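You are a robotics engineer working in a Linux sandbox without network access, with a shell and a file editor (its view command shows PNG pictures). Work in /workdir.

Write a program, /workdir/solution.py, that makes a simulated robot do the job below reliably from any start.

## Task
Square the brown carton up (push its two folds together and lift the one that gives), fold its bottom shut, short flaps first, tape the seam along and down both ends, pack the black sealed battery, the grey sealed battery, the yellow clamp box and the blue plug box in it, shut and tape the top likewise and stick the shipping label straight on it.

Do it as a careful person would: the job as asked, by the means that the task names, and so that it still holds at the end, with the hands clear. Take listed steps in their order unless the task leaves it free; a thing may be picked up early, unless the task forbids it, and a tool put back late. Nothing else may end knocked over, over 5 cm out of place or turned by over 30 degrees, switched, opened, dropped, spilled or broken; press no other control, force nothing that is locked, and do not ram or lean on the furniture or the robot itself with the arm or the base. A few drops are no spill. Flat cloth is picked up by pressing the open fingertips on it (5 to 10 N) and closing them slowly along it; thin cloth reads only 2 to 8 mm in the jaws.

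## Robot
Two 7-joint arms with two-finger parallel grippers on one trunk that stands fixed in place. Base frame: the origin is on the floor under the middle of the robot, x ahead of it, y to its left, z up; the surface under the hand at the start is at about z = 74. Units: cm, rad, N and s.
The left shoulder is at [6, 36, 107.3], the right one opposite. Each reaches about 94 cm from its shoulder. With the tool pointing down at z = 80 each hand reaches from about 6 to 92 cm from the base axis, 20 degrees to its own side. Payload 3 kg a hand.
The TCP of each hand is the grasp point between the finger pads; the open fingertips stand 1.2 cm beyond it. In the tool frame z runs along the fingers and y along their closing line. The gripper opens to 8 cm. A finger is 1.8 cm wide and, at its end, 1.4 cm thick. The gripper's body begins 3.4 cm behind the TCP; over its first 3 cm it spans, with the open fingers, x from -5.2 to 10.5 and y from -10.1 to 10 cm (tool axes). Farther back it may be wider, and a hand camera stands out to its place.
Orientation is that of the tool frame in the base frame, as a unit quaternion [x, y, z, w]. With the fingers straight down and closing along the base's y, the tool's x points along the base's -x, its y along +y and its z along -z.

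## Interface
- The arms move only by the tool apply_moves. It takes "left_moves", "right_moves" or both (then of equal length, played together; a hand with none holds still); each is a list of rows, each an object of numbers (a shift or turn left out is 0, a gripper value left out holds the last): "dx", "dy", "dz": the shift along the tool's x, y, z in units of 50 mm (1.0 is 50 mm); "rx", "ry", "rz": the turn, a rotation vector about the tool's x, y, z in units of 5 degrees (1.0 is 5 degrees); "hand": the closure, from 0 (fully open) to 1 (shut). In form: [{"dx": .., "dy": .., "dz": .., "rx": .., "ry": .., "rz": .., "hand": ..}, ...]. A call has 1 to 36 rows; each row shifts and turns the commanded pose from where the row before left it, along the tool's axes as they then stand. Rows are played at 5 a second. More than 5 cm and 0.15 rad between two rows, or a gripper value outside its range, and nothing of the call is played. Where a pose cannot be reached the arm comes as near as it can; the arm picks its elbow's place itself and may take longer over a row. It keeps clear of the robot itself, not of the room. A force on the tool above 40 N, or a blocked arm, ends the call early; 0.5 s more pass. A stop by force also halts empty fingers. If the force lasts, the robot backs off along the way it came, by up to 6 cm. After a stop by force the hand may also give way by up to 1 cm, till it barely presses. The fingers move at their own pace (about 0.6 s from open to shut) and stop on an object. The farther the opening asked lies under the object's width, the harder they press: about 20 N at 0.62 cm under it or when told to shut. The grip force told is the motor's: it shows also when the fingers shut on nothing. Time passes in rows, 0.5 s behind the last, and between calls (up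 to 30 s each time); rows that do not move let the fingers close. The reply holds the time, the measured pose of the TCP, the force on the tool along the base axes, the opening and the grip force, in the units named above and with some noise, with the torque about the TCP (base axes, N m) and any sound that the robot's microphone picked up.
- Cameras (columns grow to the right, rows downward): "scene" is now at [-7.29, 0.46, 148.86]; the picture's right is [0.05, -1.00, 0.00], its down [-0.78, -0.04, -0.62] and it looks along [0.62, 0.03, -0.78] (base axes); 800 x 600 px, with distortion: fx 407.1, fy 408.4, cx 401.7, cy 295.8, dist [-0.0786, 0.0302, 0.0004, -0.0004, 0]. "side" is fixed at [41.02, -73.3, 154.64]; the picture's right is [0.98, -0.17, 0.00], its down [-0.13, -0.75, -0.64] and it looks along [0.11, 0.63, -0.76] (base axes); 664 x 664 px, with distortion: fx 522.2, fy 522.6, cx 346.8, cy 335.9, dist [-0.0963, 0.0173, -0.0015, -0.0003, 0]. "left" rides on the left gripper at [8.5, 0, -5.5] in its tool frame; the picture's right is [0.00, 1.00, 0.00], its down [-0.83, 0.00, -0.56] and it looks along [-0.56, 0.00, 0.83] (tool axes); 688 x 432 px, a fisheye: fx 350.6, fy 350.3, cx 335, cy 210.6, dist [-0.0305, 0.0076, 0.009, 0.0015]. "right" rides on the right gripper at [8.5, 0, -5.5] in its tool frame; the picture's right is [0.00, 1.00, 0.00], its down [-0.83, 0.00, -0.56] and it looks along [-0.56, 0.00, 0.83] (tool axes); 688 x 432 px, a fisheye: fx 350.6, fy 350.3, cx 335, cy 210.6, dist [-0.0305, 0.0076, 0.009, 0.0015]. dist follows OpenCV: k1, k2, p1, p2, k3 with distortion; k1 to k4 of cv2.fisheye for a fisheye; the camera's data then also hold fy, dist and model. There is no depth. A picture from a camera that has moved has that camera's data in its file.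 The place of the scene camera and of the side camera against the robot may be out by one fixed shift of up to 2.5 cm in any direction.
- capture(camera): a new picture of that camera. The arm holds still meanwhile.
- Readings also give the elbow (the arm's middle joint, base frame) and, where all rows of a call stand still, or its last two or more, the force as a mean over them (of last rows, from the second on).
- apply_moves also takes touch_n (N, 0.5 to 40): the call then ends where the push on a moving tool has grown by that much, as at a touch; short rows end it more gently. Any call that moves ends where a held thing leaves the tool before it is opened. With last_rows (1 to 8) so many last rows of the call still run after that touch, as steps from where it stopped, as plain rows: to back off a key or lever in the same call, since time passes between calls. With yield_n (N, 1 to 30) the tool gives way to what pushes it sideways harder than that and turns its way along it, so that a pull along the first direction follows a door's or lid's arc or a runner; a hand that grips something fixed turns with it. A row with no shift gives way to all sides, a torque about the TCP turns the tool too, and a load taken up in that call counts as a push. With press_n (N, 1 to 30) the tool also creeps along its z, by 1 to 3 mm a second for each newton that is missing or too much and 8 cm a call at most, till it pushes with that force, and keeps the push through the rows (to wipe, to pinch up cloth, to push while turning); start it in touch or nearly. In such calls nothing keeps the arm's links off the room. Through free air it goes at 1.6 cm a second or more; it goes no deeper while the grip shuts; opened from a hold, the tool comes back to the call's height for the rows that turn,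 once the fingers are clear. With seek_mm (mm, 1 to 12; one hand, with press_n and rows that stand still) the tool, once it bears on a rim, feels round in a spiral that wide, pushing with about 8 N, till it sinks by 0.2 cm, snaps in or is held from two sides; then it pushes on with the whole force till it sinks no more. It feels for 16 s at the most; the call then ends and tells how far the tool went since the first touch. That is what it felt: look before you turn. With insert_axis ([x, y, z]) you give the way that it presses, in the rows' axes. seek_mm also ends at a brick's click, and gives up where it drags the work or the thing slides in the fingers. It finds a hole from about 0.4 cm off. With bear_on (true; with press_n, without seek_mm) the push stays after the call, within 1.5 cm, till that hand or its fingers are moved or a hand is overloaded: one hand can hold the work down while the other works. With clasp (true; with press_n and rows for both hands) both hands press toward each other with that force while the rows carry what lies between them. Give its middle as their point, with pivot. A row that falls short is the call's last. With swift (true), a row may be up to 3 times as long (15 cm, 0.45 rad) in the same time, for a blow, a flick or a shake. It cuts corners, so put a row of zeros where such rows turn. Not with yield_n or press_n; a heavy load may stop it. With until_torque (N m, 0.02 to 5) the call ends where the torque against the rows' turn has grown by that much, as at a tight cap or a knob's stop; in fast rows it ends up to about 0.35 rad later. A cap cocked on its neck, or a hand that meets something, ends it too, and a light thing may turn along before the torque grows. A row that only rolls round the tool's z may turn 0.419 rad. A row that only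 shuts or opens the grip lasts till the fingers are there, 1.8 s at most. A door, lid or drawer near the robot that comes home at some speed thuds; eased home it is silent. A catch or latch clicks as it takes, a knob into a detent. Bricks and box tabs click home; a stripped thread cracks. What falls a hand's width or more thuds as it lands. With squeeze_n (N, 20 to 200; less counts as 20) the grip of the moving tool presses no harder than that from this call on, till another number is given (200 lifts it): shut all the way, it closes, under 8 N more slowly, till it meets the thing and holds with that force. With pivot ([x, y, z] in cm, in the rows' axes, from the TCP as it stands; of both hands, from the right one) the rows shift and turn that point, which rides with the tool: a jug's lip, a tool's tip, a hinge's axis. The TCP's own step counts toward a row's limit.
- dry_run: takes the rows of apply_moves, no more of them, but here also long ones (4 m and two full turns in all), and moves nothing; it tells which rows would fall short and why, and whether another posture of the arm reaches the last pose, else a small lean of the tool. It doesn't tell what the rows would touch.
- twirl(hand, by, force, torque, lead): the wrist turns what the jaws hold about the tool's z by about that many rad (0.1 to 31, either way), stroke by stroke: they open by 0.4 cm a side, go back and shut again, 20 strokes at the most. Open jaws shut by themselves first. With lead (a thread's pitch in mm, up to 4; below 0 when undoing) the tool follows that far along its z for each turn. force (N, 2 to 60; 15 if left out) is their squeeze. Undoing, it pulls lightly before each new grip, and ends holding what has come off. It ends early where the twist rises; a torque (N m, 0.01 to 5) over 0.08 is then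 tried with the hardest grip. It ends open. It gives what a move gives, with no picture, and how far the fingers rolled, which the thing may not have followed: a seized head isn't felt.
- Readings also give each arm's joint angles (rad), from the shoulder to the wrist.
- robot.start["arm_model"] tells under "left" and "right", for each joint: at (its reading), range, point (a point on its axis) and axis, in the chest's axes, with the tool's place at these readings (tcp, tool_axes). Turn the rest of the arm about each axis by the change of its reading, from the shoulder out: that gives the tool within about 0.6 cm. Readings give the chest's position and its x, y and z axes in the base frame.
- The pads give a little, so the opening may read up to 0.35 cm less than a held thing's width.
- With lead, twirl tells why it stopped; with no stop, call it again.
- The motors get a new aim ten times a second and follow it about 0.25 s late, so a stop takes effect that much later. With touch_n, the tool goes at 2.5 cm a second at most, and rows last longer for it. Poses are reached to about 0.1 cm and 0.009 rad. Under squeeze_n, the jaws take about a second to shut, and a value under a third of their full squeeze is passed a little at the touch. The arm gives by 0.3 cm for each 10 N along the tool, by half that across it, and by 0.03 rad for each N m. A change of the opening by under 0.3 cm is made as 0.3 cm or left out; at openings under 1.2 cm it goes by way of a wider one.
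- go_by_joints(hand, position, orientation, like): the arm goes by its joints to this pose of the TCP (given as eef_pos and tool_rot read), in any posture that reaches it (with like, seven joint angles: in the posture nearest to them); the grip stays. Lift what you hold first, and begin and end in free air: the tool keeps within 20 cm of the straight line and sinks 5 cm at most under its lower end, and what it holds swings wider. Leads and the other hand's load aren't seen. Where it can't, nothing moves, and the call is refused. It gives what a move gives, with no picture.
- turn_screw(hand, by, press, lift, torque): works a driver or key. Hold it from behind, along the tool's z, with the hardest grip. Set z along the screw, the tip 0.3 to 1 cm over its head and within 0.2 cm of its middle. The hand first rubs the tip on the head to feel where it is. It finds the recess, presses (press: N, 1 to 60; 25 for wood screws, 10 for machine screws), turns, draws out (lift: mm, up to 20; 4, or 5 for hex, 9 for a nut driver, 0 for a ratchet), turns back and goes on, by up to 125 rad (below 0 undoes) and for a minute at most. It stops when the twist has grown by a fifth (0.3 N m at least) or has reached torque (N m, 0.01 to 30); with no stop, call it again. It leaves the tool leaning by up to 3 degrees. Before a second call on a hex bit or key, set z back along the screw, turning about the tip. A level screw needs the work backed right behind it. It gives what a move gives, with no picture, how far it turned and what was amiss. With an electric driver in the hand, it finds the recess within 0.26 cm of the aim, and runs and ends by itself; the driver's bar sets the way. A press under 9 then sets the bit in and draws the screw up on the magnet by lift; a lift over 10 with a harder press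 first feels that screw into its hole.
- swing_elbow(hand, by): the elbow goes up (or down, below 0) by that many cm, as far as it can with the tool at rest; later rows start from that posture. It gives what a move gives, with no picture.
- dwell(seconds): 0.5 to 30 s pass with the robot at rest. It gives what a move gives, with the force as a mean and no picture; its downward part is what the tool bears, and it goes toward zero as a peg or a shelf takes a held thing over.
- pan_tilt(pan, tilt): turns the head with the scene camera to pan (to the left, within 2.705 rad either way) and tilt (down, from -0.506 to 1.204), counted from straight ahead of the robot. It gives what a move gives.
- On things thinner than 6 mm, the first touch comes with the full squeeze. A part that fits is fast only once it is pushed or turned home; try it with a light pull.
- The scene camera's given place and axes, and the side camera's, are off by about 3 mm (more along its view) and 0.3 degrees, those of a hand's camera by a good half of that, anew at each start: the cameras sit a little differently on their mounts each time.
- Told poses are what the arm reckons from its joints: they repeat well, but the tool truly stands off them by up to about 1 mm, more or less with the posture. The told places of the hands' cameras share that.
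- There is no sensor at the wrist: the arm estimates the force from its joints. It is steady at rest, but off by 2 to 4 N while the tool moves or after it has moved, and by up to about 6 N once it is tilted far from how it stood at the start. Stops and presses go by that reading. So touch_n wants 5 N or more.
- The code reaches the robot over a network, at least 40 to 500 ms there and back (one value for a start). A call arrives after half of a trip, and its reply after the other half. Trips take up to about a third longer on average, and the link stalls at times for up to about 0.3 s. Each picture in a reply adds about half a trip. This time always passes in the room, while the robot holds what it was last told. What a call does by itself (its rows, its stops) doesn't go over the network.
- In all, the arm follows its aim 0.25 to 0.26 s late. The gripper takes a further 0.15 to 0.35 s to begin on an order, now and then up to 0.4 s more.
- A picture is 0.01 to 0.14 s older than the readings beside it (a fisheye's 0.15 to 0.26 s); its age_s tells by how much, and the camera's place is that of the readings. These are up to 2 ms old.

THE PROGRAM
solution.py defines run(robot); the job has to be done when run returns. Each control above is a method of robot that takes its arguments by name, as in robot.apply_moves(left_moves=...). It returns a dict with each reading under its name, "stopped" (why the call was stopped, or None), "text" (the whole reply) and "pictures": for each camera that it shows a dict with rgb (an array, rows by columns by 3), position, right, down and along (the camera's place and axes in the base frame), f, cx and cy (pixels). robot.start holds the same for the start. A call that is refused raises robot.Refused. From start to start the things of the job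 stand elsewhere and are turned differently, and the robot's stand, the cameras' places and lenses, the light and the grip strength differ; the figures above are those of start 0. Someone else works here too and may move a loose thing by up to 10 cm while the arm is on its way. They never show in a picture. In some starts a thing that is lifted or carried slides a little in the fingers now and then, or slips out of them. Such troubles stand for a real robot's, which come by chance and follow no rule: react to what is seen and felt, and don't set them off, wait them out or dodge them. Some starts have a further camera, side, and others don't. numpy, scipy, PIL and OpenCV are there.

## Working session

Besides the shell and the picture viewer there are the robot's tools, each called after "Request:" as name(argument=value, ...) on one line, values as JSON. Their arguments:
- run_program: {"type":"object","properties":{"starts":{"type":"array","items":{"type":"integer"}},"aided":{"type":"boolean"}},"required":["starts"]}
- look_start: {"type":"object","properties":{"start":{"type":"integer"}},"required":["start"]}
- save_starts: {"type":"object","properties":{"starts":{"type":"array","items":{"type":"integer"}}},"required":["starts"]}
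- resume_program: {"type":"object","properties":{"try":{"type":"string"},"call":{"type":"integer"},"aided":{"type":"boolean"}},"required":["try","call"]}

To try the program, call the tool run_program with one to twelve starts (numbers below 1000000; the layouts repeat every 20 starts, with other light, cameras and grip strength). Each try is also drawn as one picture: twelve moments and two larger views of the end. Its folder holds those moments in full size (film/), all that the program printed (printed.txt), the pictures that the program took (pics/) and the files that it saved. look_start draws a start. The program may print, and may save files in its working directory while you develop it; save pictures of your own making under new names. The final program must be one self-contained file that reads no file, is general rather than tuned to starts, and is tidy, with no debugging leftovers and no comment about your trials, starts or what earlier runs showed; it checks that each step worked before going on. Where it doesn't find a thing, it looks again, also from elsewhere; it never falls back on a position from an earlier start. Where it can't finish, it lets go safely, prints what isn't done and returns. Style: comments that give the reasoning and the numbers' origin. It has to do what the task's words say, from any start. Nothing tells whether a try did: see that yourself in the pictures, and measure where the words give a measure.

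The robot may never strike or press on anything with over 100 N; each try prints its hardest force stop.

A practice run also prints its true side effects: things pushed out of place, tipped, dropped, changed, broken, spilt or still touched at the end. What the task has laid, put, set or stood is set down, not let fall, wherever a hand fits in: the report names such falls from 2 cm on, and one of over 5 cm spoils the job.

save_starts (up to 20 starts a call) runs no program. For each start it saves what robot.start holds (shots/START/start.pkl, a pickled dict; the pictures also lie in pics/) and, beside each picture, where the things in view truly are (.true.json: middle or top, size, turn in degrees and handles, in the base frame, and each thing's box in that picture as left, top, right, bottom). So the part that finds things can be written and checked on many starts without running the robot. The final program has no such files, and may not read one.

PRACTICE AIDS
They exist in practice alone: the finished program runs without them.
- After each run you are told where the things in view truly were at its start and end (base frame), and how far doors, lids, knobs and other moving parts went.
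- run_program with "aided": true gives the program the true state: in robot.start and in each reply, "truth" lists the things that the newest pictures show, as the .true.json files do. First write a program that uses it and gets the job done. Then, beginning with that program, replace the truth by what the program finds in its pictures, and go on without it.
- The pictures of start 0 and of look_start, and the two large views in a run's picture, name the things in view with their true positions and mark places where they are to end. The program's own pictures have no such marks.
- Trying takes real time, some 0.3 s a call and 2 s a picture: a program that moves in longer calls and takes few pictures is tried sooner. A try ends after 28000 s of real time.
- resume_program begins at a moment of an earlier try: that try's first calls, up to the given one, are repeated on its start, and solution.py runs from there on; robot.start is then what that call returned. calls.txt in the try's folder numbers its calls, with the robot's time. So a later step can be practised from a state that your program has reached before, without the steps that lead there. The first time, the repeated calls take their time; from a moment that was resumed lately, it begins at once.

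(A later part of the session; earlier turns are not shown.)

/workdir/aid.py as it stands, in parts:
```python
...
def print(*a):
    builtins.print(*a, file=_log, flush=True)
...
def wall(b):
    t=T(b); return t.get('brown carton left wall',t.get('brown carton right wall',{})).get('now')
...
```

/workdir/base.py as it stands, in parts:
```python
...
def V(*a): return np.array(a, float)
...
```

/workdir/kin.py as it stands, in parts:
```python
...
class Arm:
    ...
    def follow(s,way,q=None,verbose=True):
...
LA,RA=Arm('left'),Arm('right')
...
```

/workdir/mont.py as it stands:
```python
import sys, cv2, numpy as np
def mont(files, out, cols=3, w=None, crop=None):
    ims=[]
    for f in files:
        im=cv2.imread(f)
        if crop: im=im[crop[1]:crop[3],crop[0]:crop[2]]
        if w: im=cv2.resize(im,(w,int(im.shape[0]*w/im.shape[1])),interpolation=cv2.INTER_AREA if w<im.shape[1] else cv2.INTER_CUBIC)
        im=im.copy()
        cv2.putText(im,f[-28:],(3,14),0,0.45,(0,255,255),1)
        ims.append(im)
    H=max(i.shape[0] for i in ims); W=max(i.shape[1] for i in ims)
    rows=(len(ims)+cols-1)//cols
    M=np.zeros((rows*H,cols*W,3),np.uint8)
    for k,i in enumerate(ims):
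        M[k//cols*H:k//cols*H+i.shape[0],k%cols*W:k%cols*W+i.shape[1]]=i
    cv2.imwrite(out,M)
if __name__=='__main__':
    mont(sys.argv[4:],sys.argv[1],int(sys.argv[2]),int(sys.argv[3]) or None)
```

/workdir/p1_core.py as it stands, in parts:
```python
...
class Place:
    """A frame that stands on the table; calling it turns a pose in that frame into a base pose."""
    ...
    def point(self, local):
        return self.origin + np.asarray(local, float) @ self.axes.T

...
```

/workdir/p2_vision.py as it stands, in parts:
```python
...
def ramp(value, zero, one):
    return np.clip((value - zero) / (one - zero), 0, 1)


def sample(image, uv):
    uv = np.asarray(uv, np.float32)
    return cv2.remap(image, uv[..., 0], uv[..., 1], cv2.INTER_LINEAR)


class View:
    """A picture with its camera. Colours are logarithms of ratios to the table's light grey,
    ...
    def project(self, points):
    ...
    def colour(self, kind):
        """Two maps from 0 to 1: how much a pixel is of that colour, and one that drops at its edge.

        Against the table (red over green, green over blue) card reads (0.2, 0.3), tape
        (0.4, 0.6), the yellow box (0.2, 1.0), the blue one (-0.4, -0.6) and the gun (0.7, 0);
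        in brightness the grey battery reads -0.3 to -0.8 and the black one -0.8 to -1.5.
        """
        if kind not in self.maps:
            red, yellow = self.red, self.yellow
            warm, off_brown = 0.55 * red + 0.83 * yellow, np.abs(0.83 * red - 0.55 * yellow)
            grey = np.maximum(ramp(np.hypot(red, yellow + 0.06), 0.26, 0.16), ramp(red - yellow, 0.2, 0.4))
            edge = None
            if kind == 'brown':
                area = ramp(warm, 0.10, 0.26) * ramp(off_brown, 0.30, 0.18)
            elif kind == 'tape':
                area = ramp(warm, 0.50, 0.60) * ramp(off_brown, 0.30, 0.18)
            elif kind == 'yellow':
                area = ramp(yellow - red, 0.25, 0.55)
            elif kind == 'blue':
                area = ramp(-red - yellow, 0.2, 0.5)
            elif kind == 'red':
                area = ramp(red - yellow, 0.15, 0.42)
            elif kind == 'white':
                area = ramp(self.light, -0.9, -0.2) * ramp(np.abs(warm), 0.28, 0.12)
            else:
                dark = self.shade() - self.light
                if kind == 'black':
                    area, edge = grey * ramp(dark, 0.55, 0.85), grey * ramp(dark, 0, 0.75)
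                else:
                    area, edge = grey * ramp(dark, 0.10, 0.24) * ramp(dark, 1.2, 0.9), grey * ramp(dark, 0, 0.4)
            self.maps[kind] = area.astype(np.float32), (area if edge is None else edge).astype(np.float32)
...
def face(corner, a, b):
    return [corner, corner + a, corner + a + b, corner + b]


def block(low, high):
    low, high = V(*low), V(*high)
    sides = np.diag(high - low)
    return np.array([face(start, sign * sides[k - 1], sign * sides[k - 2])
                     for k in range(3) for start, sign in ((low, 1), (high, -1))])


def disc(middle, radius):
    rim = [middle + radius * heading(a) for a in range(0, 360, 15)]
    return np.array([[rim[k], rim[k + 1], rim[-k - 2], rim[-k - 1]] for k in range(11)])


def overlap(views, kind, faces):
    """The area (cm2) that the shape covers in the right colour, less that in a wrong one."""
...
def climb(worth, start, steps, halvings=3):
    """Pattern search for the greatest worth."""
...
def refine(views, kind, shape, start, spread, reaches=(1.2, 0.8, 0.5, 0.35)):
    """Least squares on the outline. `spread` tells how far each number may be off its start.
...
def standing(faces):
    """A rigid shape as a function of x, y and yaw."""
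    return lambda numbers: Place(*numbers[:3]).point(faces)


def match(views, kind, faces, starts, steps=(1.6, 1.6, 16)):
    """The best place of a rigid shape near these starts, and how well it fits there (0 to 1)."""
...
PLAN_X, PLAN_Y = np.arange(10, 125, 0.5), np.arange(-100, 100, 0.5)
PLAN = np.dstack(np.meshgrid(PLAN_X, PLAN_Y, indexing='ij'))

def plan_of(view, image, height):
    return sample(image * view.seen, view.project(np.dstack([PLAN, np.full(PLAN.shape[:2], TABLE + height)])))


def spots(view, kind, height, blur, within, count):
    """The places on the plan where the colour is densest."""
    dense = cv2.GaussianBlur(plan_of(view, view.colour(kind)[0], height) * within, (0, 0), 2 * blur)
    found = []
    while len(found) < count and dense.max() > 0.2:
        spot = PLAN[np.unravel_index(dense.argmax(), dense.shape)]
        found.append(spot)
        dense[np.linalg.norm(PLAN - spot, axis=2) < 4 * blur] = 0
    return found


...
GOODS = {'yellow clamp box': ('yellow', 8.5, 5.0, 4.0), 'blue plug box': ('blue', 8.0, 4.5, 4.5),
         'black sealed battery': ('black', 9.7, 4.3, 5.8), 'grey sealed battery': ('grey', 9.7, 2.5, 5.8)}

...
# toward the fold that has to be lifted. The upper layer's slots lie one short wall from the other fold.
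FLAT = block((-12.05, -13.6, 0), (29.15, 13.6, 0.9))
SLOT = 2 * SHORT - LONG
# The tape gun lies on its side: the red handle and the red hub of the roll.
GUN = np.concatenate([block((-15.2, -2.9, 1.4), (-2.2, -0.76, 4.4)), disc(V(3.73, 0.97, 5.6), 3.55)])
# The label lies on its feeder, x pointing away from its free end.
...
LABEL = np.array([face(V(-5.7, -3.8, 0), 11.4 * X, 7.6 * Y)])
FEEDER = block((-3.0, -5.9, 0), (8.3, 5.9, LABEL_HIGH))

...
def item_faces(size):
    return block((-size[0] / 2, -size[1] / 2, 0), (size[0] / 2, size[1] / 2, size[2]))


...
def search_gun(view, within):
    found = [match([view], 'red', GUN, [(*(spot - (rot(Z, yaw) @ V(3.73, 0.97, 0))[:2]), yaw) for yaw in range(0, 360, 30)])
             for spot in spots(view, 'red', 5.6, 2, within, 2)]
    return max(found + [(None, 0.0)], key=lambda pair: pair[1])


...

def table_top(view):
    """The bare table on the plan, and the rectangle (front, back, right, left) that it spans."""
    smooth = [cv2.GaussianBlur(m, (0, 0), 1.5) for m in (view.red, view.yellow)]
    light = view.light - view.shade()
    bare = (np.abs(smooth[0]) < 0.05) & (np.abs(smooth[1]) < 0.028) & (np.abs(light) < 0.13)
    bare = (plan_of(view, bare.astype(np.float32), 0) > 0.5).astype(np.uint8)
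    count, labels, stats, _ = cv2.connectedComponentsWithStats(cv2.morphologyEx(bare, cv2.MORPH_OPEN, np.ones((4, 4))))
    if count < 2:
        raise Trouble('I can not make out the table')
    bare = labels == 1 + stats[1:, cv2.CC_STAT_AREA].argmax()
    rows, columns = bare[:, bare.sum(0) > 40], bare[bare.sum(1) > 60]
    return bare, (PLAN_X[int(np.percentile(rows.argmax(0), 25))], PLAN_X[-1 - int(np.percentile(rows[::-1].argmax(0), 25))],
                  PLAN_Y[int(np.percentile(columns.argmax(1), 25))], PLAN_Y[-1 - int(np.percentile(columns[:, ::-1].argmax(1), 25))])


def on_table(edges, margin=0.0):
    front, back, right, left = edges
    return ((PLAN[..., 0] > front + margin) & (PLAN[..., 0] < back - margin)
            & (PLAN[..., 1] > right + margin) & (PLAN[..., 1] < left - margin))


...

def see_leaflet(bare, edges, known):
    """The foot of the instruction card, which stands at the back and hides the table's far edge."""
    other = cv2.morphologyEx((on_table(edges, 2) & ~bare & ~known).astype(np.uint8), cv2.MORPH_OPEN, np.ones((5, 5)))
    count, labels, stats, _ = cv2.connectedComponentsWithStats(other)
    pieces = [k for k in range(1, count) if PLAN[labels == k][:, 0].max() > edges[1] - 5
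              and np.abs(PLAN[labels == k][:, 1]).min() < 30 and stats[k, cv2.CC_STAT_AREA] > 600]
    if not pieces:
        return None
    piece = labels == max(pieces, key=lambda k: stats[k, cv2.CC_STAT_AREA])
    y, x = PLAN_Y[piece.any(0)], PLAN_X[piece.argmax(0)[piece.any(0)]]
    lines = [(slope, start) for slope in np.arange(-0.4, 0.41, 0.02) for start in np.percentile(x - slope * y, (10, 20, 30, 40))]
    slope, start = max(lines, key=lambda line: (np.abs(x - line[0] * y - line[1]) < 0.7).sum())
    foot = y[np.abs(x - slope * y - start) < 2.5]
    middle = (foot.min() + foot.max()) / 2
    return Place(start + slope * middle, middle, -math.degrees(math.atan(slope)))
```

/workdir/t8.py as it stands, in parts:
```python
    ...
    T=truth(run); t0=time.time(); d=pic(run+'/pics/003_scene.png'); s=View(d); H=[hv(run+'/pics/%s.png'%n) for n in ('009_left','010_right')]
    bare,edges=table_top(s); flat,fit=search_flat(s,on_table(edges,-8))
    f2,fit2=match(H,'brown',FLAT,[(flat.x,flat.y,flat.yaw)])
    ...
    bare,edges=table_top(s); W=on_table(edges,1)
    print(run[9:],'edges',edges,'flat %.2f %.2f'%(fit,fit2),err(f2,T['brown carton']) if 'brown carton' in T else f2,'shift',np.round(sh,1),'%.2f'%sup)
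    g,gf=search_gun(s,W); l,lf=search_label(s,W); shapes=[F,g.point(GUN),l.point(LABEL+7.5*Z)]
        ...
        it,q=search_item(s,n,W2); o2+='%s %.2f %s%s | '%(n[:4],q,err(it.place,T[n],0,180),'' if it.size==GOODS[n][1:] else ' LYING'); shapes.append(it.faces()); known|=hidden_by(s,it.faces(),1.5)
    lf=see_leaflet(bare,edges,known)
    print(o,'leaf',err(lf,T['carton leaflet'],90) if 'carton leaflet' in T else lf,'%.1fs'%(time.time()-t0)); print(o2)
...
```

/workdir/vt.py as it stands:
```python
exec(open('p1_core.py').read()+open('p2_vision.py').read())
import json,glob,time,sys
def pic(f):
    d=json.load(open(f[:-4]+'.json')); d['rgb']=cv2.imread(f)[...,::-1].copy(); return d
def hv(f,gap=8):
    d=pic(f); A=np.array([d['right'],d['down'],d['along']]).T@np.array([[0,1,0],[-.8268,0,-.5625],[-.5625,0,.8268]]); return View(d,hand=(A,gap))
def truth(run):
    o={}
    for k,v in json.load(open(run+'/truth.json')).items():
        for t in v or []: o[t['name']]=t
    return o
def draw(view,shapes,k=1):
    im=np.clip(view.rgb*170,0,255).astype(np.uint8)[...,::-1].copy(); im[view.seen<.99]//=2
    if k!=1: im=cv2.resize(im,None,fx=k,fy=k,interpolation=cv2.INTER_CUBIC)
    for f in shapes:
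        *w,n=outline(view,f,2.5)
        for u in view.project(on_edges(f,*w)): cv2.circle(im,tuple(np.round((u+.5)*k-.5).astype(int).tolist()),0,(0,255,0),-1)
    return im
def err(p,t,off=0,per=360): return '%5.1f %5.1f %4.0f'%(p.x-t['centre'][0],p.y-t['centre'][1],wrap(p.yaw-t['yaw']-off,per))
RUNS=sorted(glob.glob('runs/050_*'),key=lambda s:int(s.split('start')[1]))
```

View /workdir/v/a.png

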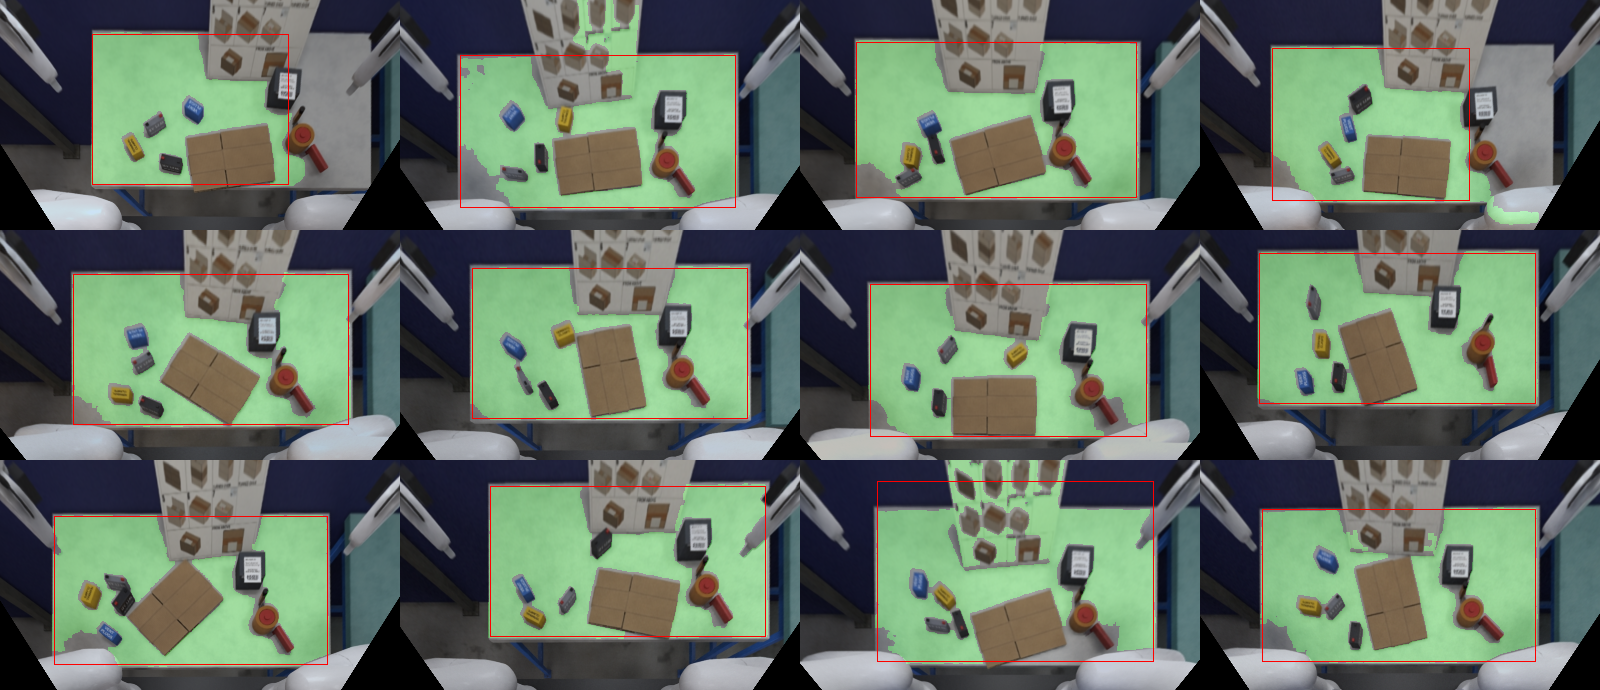

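```bash
cd /workdir; python3 - <<'E'
s=open('p2_vision.py').read()
a=s.index('def table_top(view):'); b=s.index('def on_table(')
s=s[:a]+'''def table_edges(view):
    """The rectangle (front, back, right, left) that holds the most light grey and the least else."""
    bare = (np.abs(view.red) < 0.09) & (np.abs(view.yellow) < 0.09) & (view.light > -0.42)
    votes = plan_of(view, bare.astype(np.float32), 0) - 0.45
    rows, columns = slice(None), slice(*np.searchsorted(PLAN_Y, (-55, 55)))

    def best_run(values):
        sums = np.r_[0, np.cumsum(values)]
        end = int((sums - np.minimum.accumulate(sums)).argmax())
        return slice(int(sums[:end + 1].argmin()), end)

    for _ in range(2):
        rows = best_run((votes[:, columns] - 0.1).sum(1))
        columns = best_run(votes[rows].sum(0))
    if rows.stop - rows.start < 80 or columns.stop - columns.start < 160:
        return None
    return PLAN_X[rows.start], PLAN_X[rows.stop - 1], PLAN_Y[columns.start], PLAN_Y[columns.stop - 1]


'''+s[b:]
a=s.index('def see_leaflet(')
s=s[:a]+'''def search_leaflet(view, edges):
    """The instruction card stands at the back of the table, cream against the table and the wall."""
    shape = standing(LEAFLET)
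    starts = [(x, y, 0) for x in np.arange(55, edges[1] - 10, 8) for y in np.arange(edges[2] + 20, edges[3] - 19, 10)]
    starts.sort(key=lambda start: -overlap([view], 'cream', shape(start)))
    return match([view], 'cream', LEAFLET, starts[:3], (4, 4, 8))
'''
s=s.replace('''FEEDER = block''','''# The face of the instruction card leans back from its foot.
LEAFLET = np.array([face(V(0, -21, 0), 42 * Y, V(9.65, 0, 26.5))])
FEEDER = block''')
s=s.replace('''            elif kind == 'white':''','''            elif kind == 'cream':
                area = ramp(yellow, 0.0, 0.035) * ramp(self.light, -1.3, -0.9)
            elif kind == 'white':''')
open('p2_vision.py','w').write(s)
t=open('t8.py').read().replace('bare,edges=table_top(s)','edges=table_edges(s)').replace("lf=see_leaflet(bare,edges,known)","lf,q=search_leaflet(s,edges); shapes.append(lf.point(LEAFLET)); o+=' q%.2f'%q; lf=Place(*lf.point((9.65,0,0))[:2],lf.yaw)").replace("'edges',edges","'edges',V(*edges)")
open('t8.py','w').write(t)
E
python3 t8.py
```

```text
start0 edges [ 30.5 108.5 -85.   55.5] flat 0.80 0.86   0.1  -0.1    0 shift [-0.9  1.3  0.7] 0.71
   gun 0.11  56.3 -25.7 -159 label 1.00  -0.1  -0.5   -0 q0.53 leaf (100.0, -24.2, -1.9 deg) 2.3s
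   yell 1.00   0.2   0.6   -1 | blue 1.00   0.2   0.0   -2 | blac 0.79  -0.1   0.3   -0 | grey 0.62  -0.4   0.1   -0 | 
start1 edges [ 21.  99. -70.  70.] flat 0.73 0.81   0.1  -0.1    0 shift [ 1.4 -0.8  0.2] 0.79
   gun 0.16  64.2 104.5  -95 label 0.95   0.7  -0.2    0 q0.32 leaf (87.6, 5.4, 1.3 deg) 2.3s
   yell 1.00   0.4   0.2    1 | blue 1.00   0.3   0.5    0 | blac 0.83  -0.1   0.1    1 | grey 0.46  -0.9  -0.0    5 | 
start2 edges [ 26.  104.  -69.   70.5] flat 0.57 0.75   0.1   0.4   -0 shift [ 1.8 -0.  -1.3] 0.63
   gun 0.22  59.5 -38.8 -125 label 0.86  -0.1   0.4   -0 q0.48 leaf (94.0, 2.5, -1.6 deg) 2.4s
   yell 0.95   0.4   0.8    0 | blue 0.96   0.6   0.8   -1 | blac 0.58  -0.1   0.4    0 | grey 0.58   0.4   0.8    0 | 
start3 edges [ 20.5  99.5 -76.   65. ] flat 0.81 0.75   0.0  -0.3    0 shift [-2.8  0.9  0.4] 0.60
   gun 0.06  64.5 106.6 -114 label 0.73   0.1  -0.8   -1 q0.23 leaf (89.6, -13.9, -9.0 deg) 2.7s
   yell 1.00  -0.2   0.3    0 | blue 1.00   0.1   0.2   -1 | blac 0.67   0.0  -0.0    8 | grey 0.81  -0.8  -0.1    1 | 
start4 edges [ 26.  103.5 -75.5  65. ] flat 0.77 0.57  -0.2  -0.2    0 shift [-0.4  1.   0.3] 0.78
   gun 0.17  62.2 108.8  -90 label 0.00  46.4  81.7   67 q0.52 leaf (94.5, -14.0, -5.6 deg) 3.3s
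   yell 1.00  -0.2   0.1   -0 | blue 1.00   0.2   0.2    1 | blac 0.92  -0.4  -0.1   -1 | grey 0.75  -0.3  -0.1   -4 | 
start6 edges [ 31.  108.5 -74.5  64.5] flat 0.73 0.73 (63.4, -3.7, -169.1 deg) shift [ 2.   0.4 -0.3] 0.72
   gun 0.03  59.7 106.4 -111 label 0.00  47.0  85.0  -14 q0.51 leaf (98.6, -9.6, 0.1 deg) 1.9s
   yell 1.00   0.1   0.2   -1 | blue 1.00   0.1   0.1    0 | blac 0.44  31.4 -55.8  -27 | grey 0.71   0.1   0.1    1 | 
start7 edges [ 21.   98.5 -74.5  65. ] flat 0.82 0.59  -0.3   0.1    0 shift [ 0.8  0.  -0.4] 0.65
   gun 0.11  63.0 113.2  -97 label 1.00   0.2   0.2    0 q0.52 leaf (87.0, -1.2, -7.1 deg) 1.9s
   yell 1.00   0.1   0.3    0 | blue 1.00  -0.3   0.3    1 | blac 0.68  -0.2   0.1    2 | grey 0.62  -0.7   0.1    3 | 
start8 edges [ 36.5 113.5 -69.5  69.5] flat 0.74 0.63 (67.3, 12.6, -161.5 deg) shift [-0.  -0.7 -0.6] 0.70
   gun 0.03  56.6 108.5  -61 label 0.00  48.2  67.3   63 q0.49 leaf (106.2, -4.9, -2.3 deg) 2.9s
   yell 1.00   0.2  -0.0    1 | blue 1.00   0.2  -0.0    0 | blac 0.69  -0.4  -0.3    2 | grey 0.67  -0.8  -0.5    2 | 
start9 edges [ 21.   98.  -65.   74.5] flat 0.80 0.76  -0.1  -0.4    1 shift [-0.1  0.6  0.4] 0.86
   gun 0.14  56.7 103.4   93 label 0.20  -9.9  64.3  -40 q0.54 leaf (90.7, -3.8, 5.3 deg) 2.5s
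   yell 1.00  -0.2  -0.2    0 | blue 1.00  -0.1  -0.3    1 | blac 0.55  13.1 -57.1   38 | grey 0.48   7.0 -59.1  -81 | 
start10 edges [ 35.5 113.5 -85.5  55. ] flat 0.70 0.68  -0.3  -0.0    0 shift [ 0.5 -0.4  0.1] 0.75
   gun 0.13  51.2 105.2 -104 label 1.00   0.2  -0.3    0 q0.28 leaf (101.7, -18.0, 8.9 deg) 2.0s
   yell 1.00  -0.4   0.2    1 | blue 0.96  -0.3   0.3    0 | blac 0.65  -0.0   0.1    3 | grey 0.73  -0.8   0.1    2 | 
start12 edges [ 21.   99.5 -80.   60. ] flat 0.65 0.86   0.1  -0.2   -0 shift [-0.7 -1.6 -0.4] 0.70
   gun 0.06  55.9 103.3  -79 label 0.00  46.8 -30.3   15 q0.27 leaf   4.1   0.5   -3 2.0s
   yell 1.00   0.3   0.3   -0 | blue 1.00   0.5   0.5    1 | blac 0.50  26.5 -50.8  -20 | grey 0.63  -0.4  -0.0   -0 | 
start14 edges [ 21.   98.  -70.   68.5] flat 0.95 0.79  -0.0   0.0   -0 shift [-1.8 -0.7 -0.2] 0.94
   gun 0.06  59.5 101.5 -122 label 0.00  39.9 103.1    0 q0.50 leaf (90.3, 1.7, -1.9 deg) 2.4s
   yell 1.00  -0.4  -0.4   -0 | blue 1.00  -0.3  -0.3   -2 | blac 0.70  -0.3  -0.3    3 | grey 0.54  -1.1  -0.6    1 | 
```

```bash
cd /workdir; python3 - <<'E'
s=open('p2_vision.py').read()
s=s.replace('''def plan_of(view, image, height):
    return sample(image * view.seen, view.project(np.dstack([PLAN, np.full(PLAN.shape[:2], TABLE + height)])))''','''def plan_of(view, image):
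    return sample(image * view.seen, view.project(np.dstack([PLAN, np.full(PLAN.shape[:2], TABLE)])))''')
s=s.replace('plan_of(view, view.colour(kind)[0], height)','plan_of(view, view.colour(kind)[0])').replace('np.float32), 0) - 0.45','np.float32)) - 0.45')
s=s.replace('''    """The places on the plan where the colour is densest."""''','''    """The places where the colour is densest, taken to lie at that height over the table."""''')
s=s.replace("        found.append(spot)\n","        found.append(spot + (view.eye[:2] - spot) * height / (view.eye[2] - TABLE))\n")
s=s.replace("area = ramp(red - yellow, 0.15, 0.42)","area = ramp(red - np.abs(yellow), 0.15, 0.42)").replace("ramp(red - yellow, 0.2, 0.4))","ramp(red - np.abs(yellow), 0.2, 0.4))")
open('p2_vision.py','w').write(s)
E
python3 t8.py | grep -v edges
```

```text
   gun 0.83  -0.9  -0.3    2 label 1.00  -0.1  -0.5   -0 q0.53 leaf (100.0, -24.2, -1.9 deg) 1.7s
   yell 1.00   0.2   0.6   -1 | blue 1.00   0.2   0.0   -2 | blac 0.93  -0.1   0.2    1 | grey 0.65  -0.4   0.1    0 | 
   gun 0.78  -0.0  -0.3    2 label 0.91   0.6  -0.2   -0 q0.34 leaf (87.2, 5.2, 0.3 deg) 1.6s
   yell 1.00   0.4   0.2    1 | blue 1.00   0.2   0.5    1 | blac 0.88  -0.1   0.1    1 | grey 0.60  -0.5  -0.0   -0 | 
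   gun 0.79  -0.6   0.7    2 label 0.86  -0.1   0.4   -0 q0.51 leaf (93.9, 2.6, -1.4 deg) 1.6s
   yell 0.95   0.4   0.8    0 | blue 0.96   0.6   0.8   -1 | blac 0.62   0.4   0.7    0 | grey 0.70   0.2   0.6    4 | 
   gun 0.77  -0.7  -0.9    2 label 0.73   0.1  -0.8   -1 q0.32 leaf (93.3, -14.5, -3.0 deg) 1.7s
   yell 1.00  -0.2   0.3    0 | blue 1.00   0.1   0.2   -1 | blac 0.67   0.0   0.0    8 | grey 0.84  -0.8  -0.1    1 | 
   gun 0.81  -0.4   0.1    2 label 1.00  -0.1   0.1    1 q0.48 leaf (93.6, -13.9, -5.6 deg) 1.6s
   yell 1.00  -0.4   0.2   -1 | blue 1.00  -0.3   0.3    1 | blac 0.92  -0.6   0.0   -1 | grey 0.75  -0.7  -0.0   -5 | 
   gun 0.79  -0.1   0.2    2 label 1.00   0.3  -0.0   -1 q0.36 leaf (97.9, -9.8, -2.4 deg) 1.5s
   yell 1.00   0.2   0.2   -1 | blue 1.00   0.1   0.1   -0 | blac 0.91   0.2   0.1    1 | grey 0.67  -0.4  -0.2    1 | 
   gun 0.79  -0.3   0.3    2 label 1.00   0.1   0.2    0 q0.38 leaf (87.2, -0.4, -7.2 deg) 1.7s
   yell 1.00   0.1   0.3    1 | blue 1.00  -0.2   0.3    1 | blac 0.73  -0.3   0.0    3 | grey 0.69  -0.5   0.2    5 | 
   gun 0.69   0.3   0.4    1 label 1.00   0.1   0.0    1 q0.44 leaf (105.5, -4.8, 0.1 deg) 1.5s
   yell 1.00   0.2  -0.0    1 | blue 1.00   0.1   0.0    0 | blac 0.69  -0.5  -0.3    2 | grey 0.67  -0.9  -0.5    2 | 
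   gun 0.78  -0.3  -0.2    2 label 1.00  -0.1  -0.3    1 q0.55 leaf (90.6, -3.8, 5.2 deg) 1.8s
   yell 1.00  -0.2  -0.2    0 | blue 1.00  -0.1  -0.3    1 | blac 0.64   0.0  -0.2    1 | grey 0.68  -0.8  -0.6   -3 | 
   gun 0.78  -0.4  -0.4    2 label 1.00   0.2  -0.4    0 q0.30 leaf (101.8, -18.1, 8.9 deg) 1.7s
   yell 1.00  -0.4   0.2    1 | blue 0.96  -0.3   0.3    0 | blac 0.70  -0.5   0.0    4 | grey 0.68  -0.8   0.1    3 | 
   gun 0.80  -0.2   0.1    2 label 0.84   0.4  -0.1    0 q0.26 leaf   4.2   0.6   -2 1.4s
   yell 1.00   0.3   0.3   -0 | blue 1.00   0.5   0.4    1 | blac 0.91   0.3   0.2    0 | grey 0.58  -0.3  -0.1   -2 | 
   gun 0.80  -0.5   0.1    3 label 0.83  -0.2  -0.1    0 q0.53 leaf (90.2, 1.7, -2.0 deg) 1.7s
   yell 1.00  -0.4  -0.4   -1 | blue 1.00  -0.3  -0.3   -2 | blac 0.74  -0.3  -0.3    3 | grey 0.48  -0.8  -0.3   -7 | 
```

View /workdir/v/a.png

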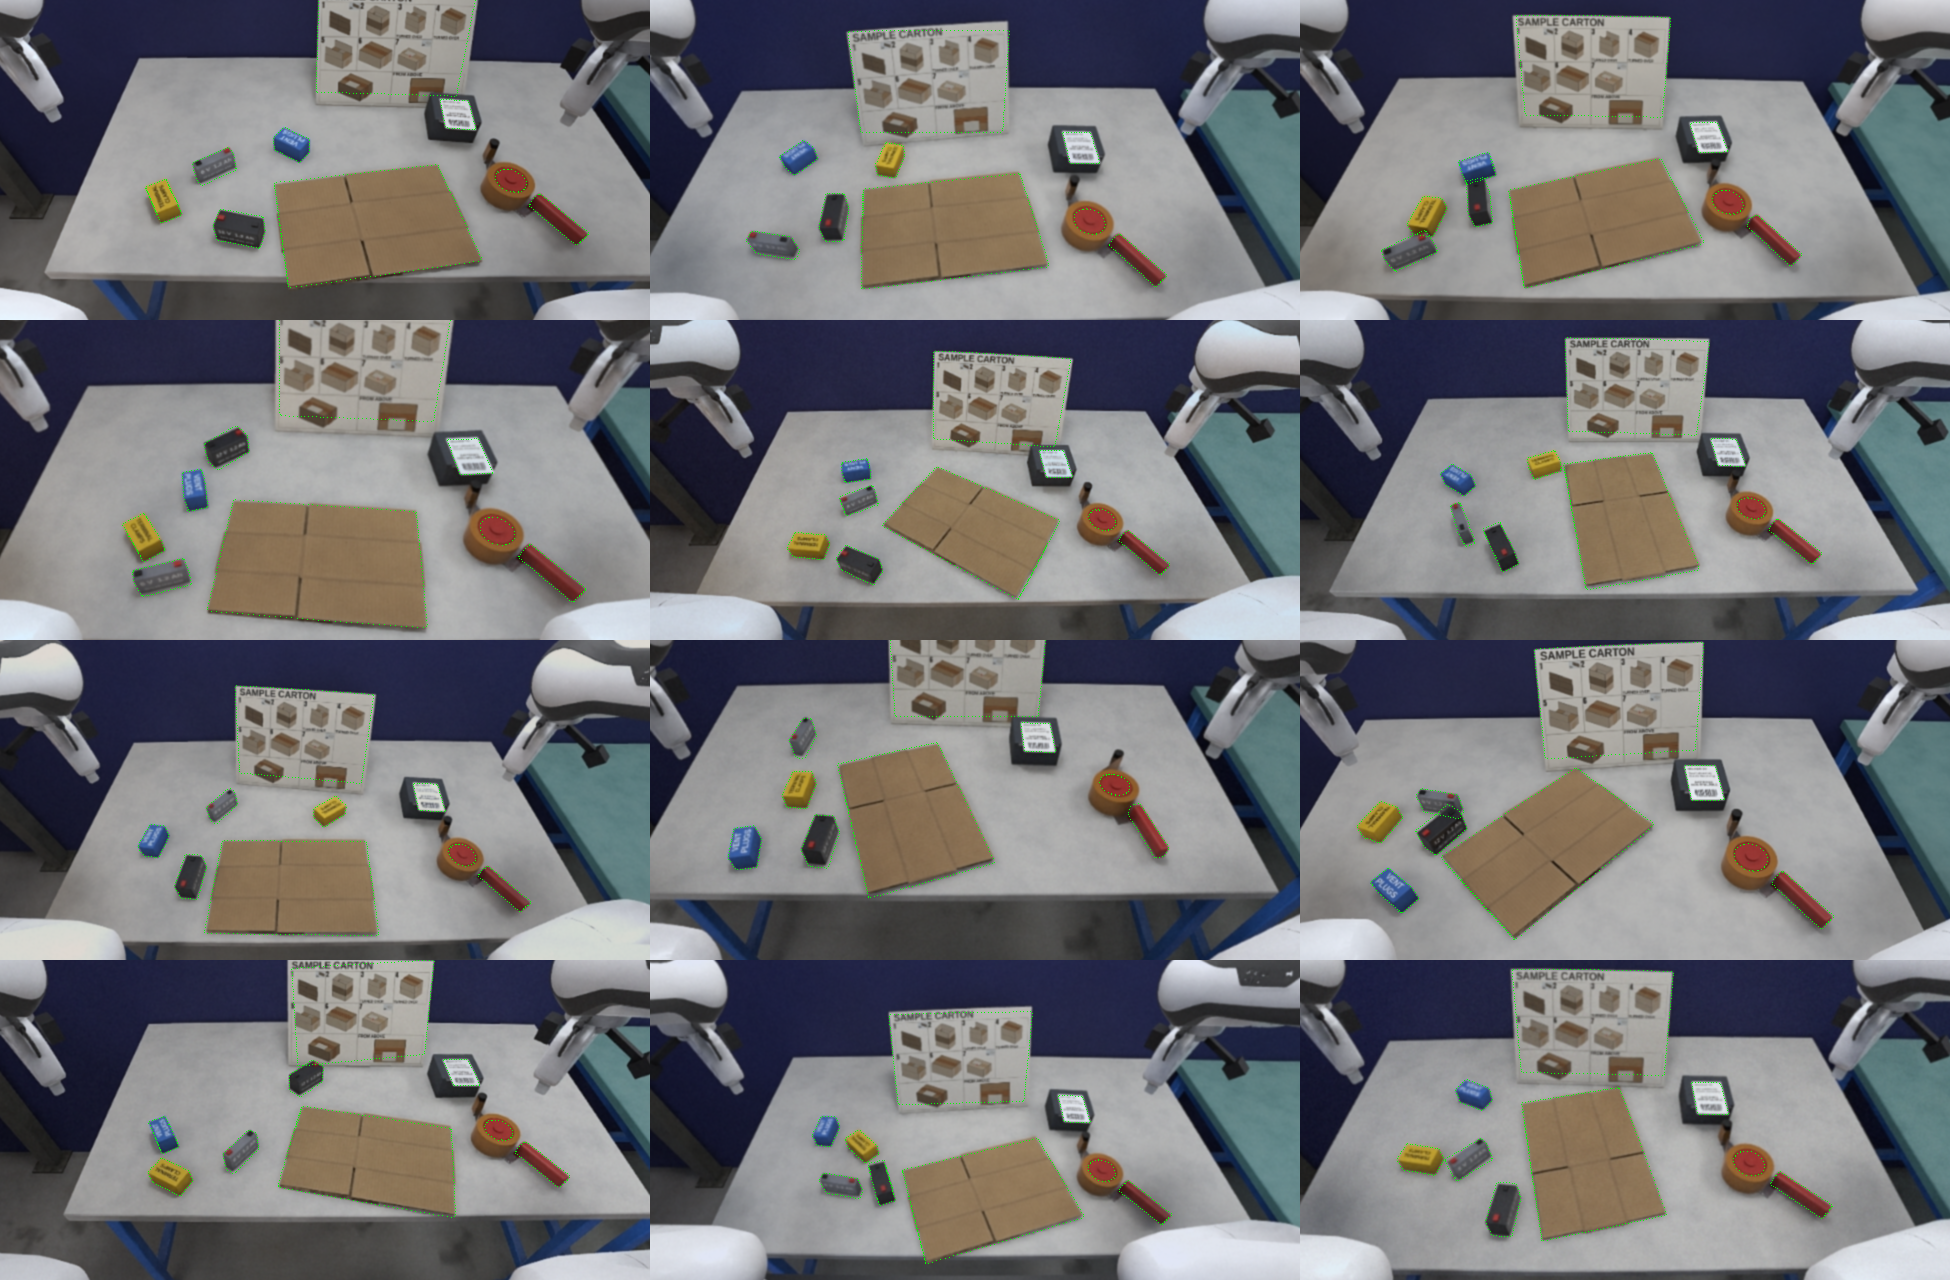

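```bash
cd /workdir; cat > t10.py <<'E'
from vt import *
res={}
LEAF={0:(93.8,-23.7,-1),1:(83.1,4.3,7),2:(87.6,2.9,-1),3:(85.9,-13.5,-3),12:(78.8,-4.7,5)}
for run in RUNS:
    T=truth(run); H=[hv(run+'/pics/%s.png'%n) for n in ('005_left','006_right','009_left','010_right')]; k=int(run.split('start')[1])
    P=lambda n,o=0:Place(*T[n]['centre'][:2],T[n]['yaw']+o)
    for n,g in GOODS.items():
        p,q=refine(H,g[0],lambda p:P(n).point(item_faces(p)),g[1:],(1,1,1),(.6,.5,.4,.3)); res.setdefault(n,[]).append([*p,q])
    if 'red tape gun' in T:
        p,q=refine(H,'red',lambda p:P('red tape gun').point(np.concatenate([block(p[:3],p[3:6]),disc(p[6:9],p[9])])),(-15.2,-2.9,1.4,-2.2,-.76,4.4,3.73,.97,5.6,3.55),[.5]*10,(.6,.5,.4,.3)); res.setdefault('gun',[]).append([*p,q])
    if 'brown carton' in T:
        p,q=refine(H,'brown',lambda p:P('brown carton').point(block((p[0],p[1],0),p[2:])),(-12.05,-13.6,29.15,13.6,.9),[.5]*5,(.6,.5,.4,.3)); res.setdefault('flat',[]).append([*p,q])
    if k in LEAF:
        s=View(pic(run+'/pics/003_scene.png')); F=P('brown carton').point(FLAT); sh,sup=refine([s],'brown',lambda p:F-p,(0,0,0),(3,3,3),(4,3,2,1,.6,.4)); s.eye=s.eye+sh
        pl=Place(*LEAF[k]); sh=lambda p:pl.point([face(V(p[0],-p[3],0),2*p[3]*Y,V(p[1]-p[0],0,p[2]))])
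        p,_=climb(lambda p:overlap([s]+H,'cream',sh(p)),(-9,5,26.5,21),(1,1,0,.5)); p,q=refine([s],'cream',sh,p,(1,2,.2,1)); res.setdefault('leaf',[]).append([*p,q])
for k,v in res.items(): print(k,np.round(np.median(v,0),2),np.round(np.std(v,0),2))
print(np.round(res['leaf'],1))
E
python3 t10.py
```

```text
yellow clamp box [8.47 4.88 3.8  0.79] [0.2  0.26 0.33 0.09]
blue plug box [7.9  4.55 4.41 0.87] [0.19 0.27 0.32 0.12]
black sealed battery [9.66 4.17 5.14 0.84] [0.23 0.28 0.39 0.14]
grey sealed battery [9.6  2.32 5.11 0.79] [0.18 0.2  0.2  0.14]
gun [-15.23  -2.77   1.42  -2.32  -0.84   4.38   3.6    1.03   5.54   3.76
   0.86] [0.24 0.16 0.18 0.14 0.21 0.12 0.08 0.12 0.16 0.1  0.05]
flat [-11.85 -13.73  29.11  13.69   0.86   0.78] [0.11 0.14 0.25 0.11 0.27 0.07]
leaf [-9.34  6.46 26.52 20.99  0.62] [0.27 4.77 0.02 0.37 0.16]
[[-10.    5.9  26.5  20.9   0.7]
 [ -9.3   6.5  26.5  21.    0.6]
 [ -9.5  18.3  26.5  21.8   0.4]
 [ -9.3   7.2  26.5  21.5   0.9]
 [ -9.2   6.2  26.6  21.    0.6]]
```

```bash
cd /workdir; python3 - <<'E'
s=open('p2_vision.py').read()
s=s.replace("('black', 9.7, 4.3, 5.8)","('black', 9.7, 4.3, 5.2)").replace("('grey', 9.7, 2.5, 5.8)}","('grey', 9.7, 2.5, 5.2)}\nTERMINALS = 0.6                     # they stand out of a battery's top by this much")
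s=s.replace("block((-12.05, -13.6, 0), (29.15, 13.6, 0.9))","block((-11.9, -13.7, 0), (29.1, 13.7, 0.9))")
s=s.replace("block((-15.2, -2.9, 1.4), (-2.2, -0.76, 4.4)), disc(V(3.73, 0.97, 5.6), 3.55)","block((-15.2, -2.8, 1.4), (-2.3, -0.85, 4.4)), disc(HUB, 3.75)").replace("GUN = np","HUB = V(3.62, 1.02, 5.55)\nGUN = np").replace("V(3.73, 0.97, 0))","HUB)")
s=s.replace("V(9.65, 0, 26.5)","V(15.7, 0, 26.5)")
open('p2_vision.py','w').write(s)
E
sed -i 's/lf.point((9.65,0,0))/lf.point((9.4,0,0))/' t8.py; python3 t8.py | grep gun | cut -c1-100; cut -c1-130 runs/017_start5/log.txt runs/016_start15/log.txt | grep -v "^ t="
cat > k4.py <<'E'
from kin import *
from col import gunpose as gp
print(np.round(RA.rng,2).tolist())
for cx,cy,top in ((50,5.5,10.48),(52,5.5,10.48),(50,8,10.48),(50,5.5,18.83)):
    c=V(cx,cy,74); G=lambda x,h,l=8:gp(c+x*X+(top+h)*Z,n=-l)[0]
    RA.follow([G(15,-5),G(13,0),G(1,1),G(-5,1,20)],q=V(0.695, 0.627, -0.421, 1.836, 1.991, 1.515, 0.62),verbose=False); print(cx,cy,top)
    RA.follow([G(-12.3,1.1,58),G(-13.2,-1.5,66),G(-13.2,-7,64)],q=RA.q)
E
python3 k4.py; python3 -c "
from mont import mont
mont(['runs/045_start5/pics/334_side.png','runs/050_start3/pics/000_side.png'],'v/a.png',2,664)"
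```

```text
   gun 0.91  -0.7  -0.2    0 label 1.00  -0.3  -0.3   -0 q0.87 leaf (93.2, -24.1, -2.1 deg) 2.7s
   gun 0.81   0.0  -0.4    1 label 0.96   0.4  -0.2    0 q0.63 leaf (83.1, 4.3, 7.1 deg) 1.8s
   gun 0.92  -0.4   0.2    0 label 0.82  -0.1  -0.0   -0 q0.78 leaf (87.7, 2.8, -1.3 deg) 1.7s
   gun 0.86  -0.1  -0.6    0 label 0.85   0.3  -0.5   -0 q0.72 leaf (86.3, -13.4, -2.7 deg) 1.4s
   gun 0.89  -0.1  -0.4    0 label 1.00   0.1  -0.1   -0 q0.70 leaf (87.7, -13.9, -5.4 deg) 1.5s
   gun 0.91  -0.2  -0.1    0 label 1.00   0.1  -0.1   -1 q0.82 leaf (92.7, -9.6, 0.4 deg) 1.5s
   gun 0.83  -0.0  -0.2   -0 label 0.95   0.4   0.0    0 q0.77 leaf (81.4, 0.4, -6.7 deg) 1.6s
   gun 0.89  -0.7  -0.6    1 label 0.95  -0.6  -0.6    0 q0.74 leaf (99.9, -4.6, -2.3 deg) 1.6s
   gun 0.91  -0.1  -0.5    0 label 1.00   0.1  -0.4    0 q0.88 leaf (84.8, -4.5, 5.3 deg) 1.7s
   gun 0.89  -0.2  -0.3    0 label 1.00   0.2  -0.2    0 q0.70 leaf (97.9, -17.4, 0.0 deg) 1.3s
   gun 0.88  -0.1  -0.2    0 label 0.89   0.4  -0.1   -0 q0.61 leaf   0.2   0.3    0 1.5s
   gun 0.86  -0.2  -0.2    1 label 0.78  -0.0  -0.2    0 q0.88 leaf (84.4, 2.2, -2.5 deg) 2.1s
start C[51.5, 14.1, 74.2] y-90 t0 lw=135 rw=135 | [-1.3, 0.1, 0.7] [-2.5, -0.9, 2.5] 
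held C[51.5, 14.1, 74.2] y-90 t0 lw=135 rw=135 | [-1.3, 0.1, 0.6] [-2.3, -0.4, 2.0] 
90 C[51.5, 14.0, 74.2] y-90 t0 lw=94 rw=94 | [-1.5, 0.5, 0.0] [-1.1, 0.3, -1.4] 
up 0.2 C[51.5, 14.0, 74.2] y-90 t0 lw=93 rw=93 | [-1.4, 0.4, 0.1] [-1.5, -0.3, -1.9] 
up 0.4 C[51.5, 14.0, 74.2] y-90 t0 lw=93 rw=93 | [-1.4, 0.3, 0.0] [-1.2, 0.3, -0.7] 
up 0.6 C[51.5, 14.0, 74.2] y-90 t0 lw=93 rw=93 | [-1.4, 0.5, 0.0] [-1.3, -0.1, -1.3] 
up 1 C[51.5, 14.0, 74.2] y-90 t0 lw=93 rw=93 | [-1.3, 0.3, 0.1] [-2.6, 0.6, -1.8] 
up 2 C[51.5, 14.0, 74.2] y-90 t0 lw=93 rw=93 | [-1.5, 0.4, 0.1] [-0.9, -1.0, -0.9] 
dwell C[51.5, 14.0, 74.2] y-90 t0 lw=93 rw=93 | [-1.3, 0.3, 0.0] [-0.9, -1.0, -0.9] 
dwell C[51.5, 14.0, 74.2] y-90 t0 lw=93 rw=93 | [-1.4, 0.3, 0.1] [-0.8, -1.1, -1.0] 
dwell C[51.5, 14.0, 74.2] y-90 t0 lw=93 rw=93 | [-1.4, 0.2, 0.1] [-0.7, -1.0, -1.1] 
dwell C[51.5, 14.0, 74.2] y-90 t0 lw=93 rw=93 | [-1.4, 0.3, 0.0] [-0.7, -1.2, -1.0] 
pressed C[46.3, 2.1, 74.2] y-61 t0 lw=2 rw=2 | [-3.1, 4.3, 8.3] [-2.1, -0.1, 8.4] 
drag C[51.6, 11.8, 74.2] y-89 t0 lw=2 rw=2 | [-2.1, -2.6, 7.9] [0.5, -1.1, 8.4] 
a0 28.45635205712336
30 C[51.7, 12.4, 74.5] y-89 t2 lw=30 rw=30 | [-1.2, 5.2, -1.2] [0.8, -4.0, 1.8] 
81 C[51.7, 12.2, 74.3] y-89 t1 lw=80 rw=80 | [-0.4, 2.0, -1.0] [-0.2, -2.7, 1.4] 
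press C[51.7, 12.2, 74.2] y-89 t0 lw=81 rw=81 | [0.2, 1.6, -1.1] [-2.1, -3.1, 9.5] 
time_s: 77.9
left_eef_pos: [51.32, 25.89, 75.62]
left_tool_rot: [0.68, 0.691, -0.173, 0.171]
left_force: [0.2, 1.6, -1.1]
left_mean force: [0.07, 1.44, -1.02]
left_wrist_torque: [-0.33, 0.09, -0.16]
left_finger_gap: 6.38
left_finger_force: 0.0
left_joint angles: [-0.668, 0.641, 0.735, 2.466, 0.407, 0.204, -1.991]
left_elbow: [28.1, 46.4, 128.99]
right_eef_pos: [51.77, -3.26, 92.29]
right_tool_rot: [0.701, 0.712, 0.033, -0.034]
right_force: [-2.1, -3.1, 9.5]
right_mean force: [-1.5, -2.87, 7.1]
right_still pressing with: 10
right_wrist_torque: [-0.04, -0.02, -0.03]
right_finger_gap: 6.42
right_finger_force: 0.5
right_joint angles: [0.895, 0.237, -0.29, 2.201, 0.234, 0.672, 1.991]
right_elbow: [17.3, -25.7, 136.21]
right joints allow a turn about the tool's z of: [0.175, -6.283]
chest position: [-0.02, -0.0, 107.29]
chest axes: [[1.0, 0.0, 0.0002], [0.0, 1.0, 0.0], [-0.0002, 0.0, 1.0]]
head pan, tilt: [-0.021, 0.88]
left away C[51.7, 12.2, 74.2] y-89 t0 lw=81 rw=81 | [-0.5, -0.2, -0.8] [-0.6, -2.1, 10.1] 
100 C[51.7, 12.2, 74.2] y-89 t0 lw=100 rw=100 | [-0.3, 0.0, -1.3] [0.5, -0.2, 11.1] 
132 C[51.7, 11.7, 74.2] y-89 t0 lw=135 rw=135 | [0.6, -1.0, -0.9] [1.1, -0.6, 3.8] 
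90 C[51.7, 11.6, 74.2] y-89 t0 lw=92 rw=92 | [1.5, 0.2, 0.4] [-0.9, 1.8, 5.1] 
free C[51.7, 11.6, 74.2] y-89 t0 lw=70 rw=70 | [1.0, -0.2, 0.2] [2.5, 0.2, 2.0] 
again C[51.9, 13.5, 74.2] y-90 t0 lw=63 rw=63 | [1.3, -0.3, -0.4] [2.0, 1.2, 2.4] 
100 C[51.9, 13.5, 74.2] y-90 t0 lw=63 rw=63 | [0.7, -0.9, -0.4] [1.1, 0.7, 0.8] 
137 C[51.9, 25.4, 74.2] y-89 t0 lw=38 rw=38 | [0.3, -0.6, -0.8] [0.5, 0.1, 1.0] 
90 C[51.9, 25.4, 74.2] y-89 t0 lw=38 rw=38 | [-0.5, -0.3, 0.1] [0.1, 0.0, 0.0] 
free C[51.9, 25.4, 74.2] y-89 t0 lw=38 rw=38 | [-0.7, 0.1, 0.8] [2.6, -0.3, 0.8] 
again C[51.9, 25.4, 74.2] y-89 t0 lw=38 rw=38 | [0.4, 0.7, 1.6] [1.2, 1.0, 0.3] 
100 C[51.9, 25.4, 74.2] y-89 t0 lw=38 rw=38 | [1.0, 0.2, -0.6] [1.3, -1.2, -0.7] 
142 C[51.8, 26.6, 74.2] y-89 t0 lw=34 rw=34 | [1.3, 0.4, -0.8] [0.1, 0.2, 2.4] 
90 C[51.8, 26.6, 74.2] y-89 t0 lw=36 rw=36 | [0.5, -0.3, -0.6] [-0.6, 0.0, 3.0] 
free C[51.8, 26.6, 74.2] y-89 t0 lw=36 rw=36 | [0.9, 0.0, -0.8] [0.3, -0.1, -0.2] 
dwell C[51.8, 26.6, 74.2] y-89 t0 lw=36 rw=36 | [0.8, 0.8, -2.0] [1.4, 2.8, -1.7] 
[[-2.86, 2.86], [-1.73, 1.73], [-2.86, 2.86], [0.1, 3.04], [-2.86, 2.86], [-0.58, 3.12], [-3.65, 2.08]]
50 5.5 10.48
[23.  6. 99.] err 0.0 0 q [ 0.84 -0.15  0.12  2.91  2.5   1.27 -0.77] m4 0.13 elb [  7. -33. 140.] wr [ 21. -15. 107.]
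[20.  6. 94.] err 0.0 0 q [ 0.85  0.03  0.15  2.92  2.57  1.4  -1.05] m4 0.12 elb [ 11. -28. 139.] wr [ 19. -15. 103.]
[20.  6. 89.] err 0.0 0 q [ 0.72  0.26  0.22  2.85  2.5   1.51 -1.14] m4 0.15 elb [ 17. -24. 136.] wr [ 21. -15.  98.]
52 5.5 10.48
[25.  6. 99.] err 0.0 0 q [ 0.76 -0.12  0.14  2.88  2.44  1.28 -0.75] m4 0.16 elb [  8. -32. 140.] wr [ 22. -15. 107.]
[22.  6. 94.] err 0.0 0 q [ 0.76  0.05  0.18  2.89  2.5   1.4  -1.04] m4 0.15 elb [ 12. -28. 138.] wr [ 21. -15. 103.]
[22.  6. 89.] err 0.0 0 q [ 0.65  0.27  0.23  2.82  2.44  1.49 -1.13] m4 0.18 elb [ 18. -25. 136.] wr [ 23. -15.  98.]
50 8 10.48
[23.  8. 99.] err 0.0 0 q [ 0.83 -0.1   0.18  2.84  2.55  1.25 -0.78] m4 0.19 elb [  8. -31. 140.] wr [ 21. -13. 107.]
[20.  8. 94.] err 0.0 0 q [ 0.82  0.07  0.23  2.85  2.61  1.37 -1.05] m4 0.18 elb [ 12. -27. 138.] wr [ 19. -13. 103.]
[20.  8. 89.] err 0.0 0 q [ 0.68  0.29  0.31  2.79  2.54  1.46 -1.15] m4 0.21 elb [ 17. -24. 135.] wr [ 21. -13.  98.]
50 5.5 18.83
[ 23.   6. 107.] err 0.0 0 q [ 0.9  -0.45  0.11  2.9   2.46  1.03 -0.56] m4 0.13 elb [  1. -41. 139.] wr [ 19. -15. 115.]
[ 20.   6. 102.] err 0.0 0 q [ 0.98 -0.33  0.08  2.95  2.57  1.13 -0.86] m4 0.08 elb [  4. -38. 140.] wr [ 18. -15. 111.]
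[20.  6. 97.] err 0.0 0 q [ 1.   -0.12  0.01  2.94  2.56  1.3  -0.94] m4 0.09 elb [  8. -32. 140.] wr [ 19. -15. 106.]
```

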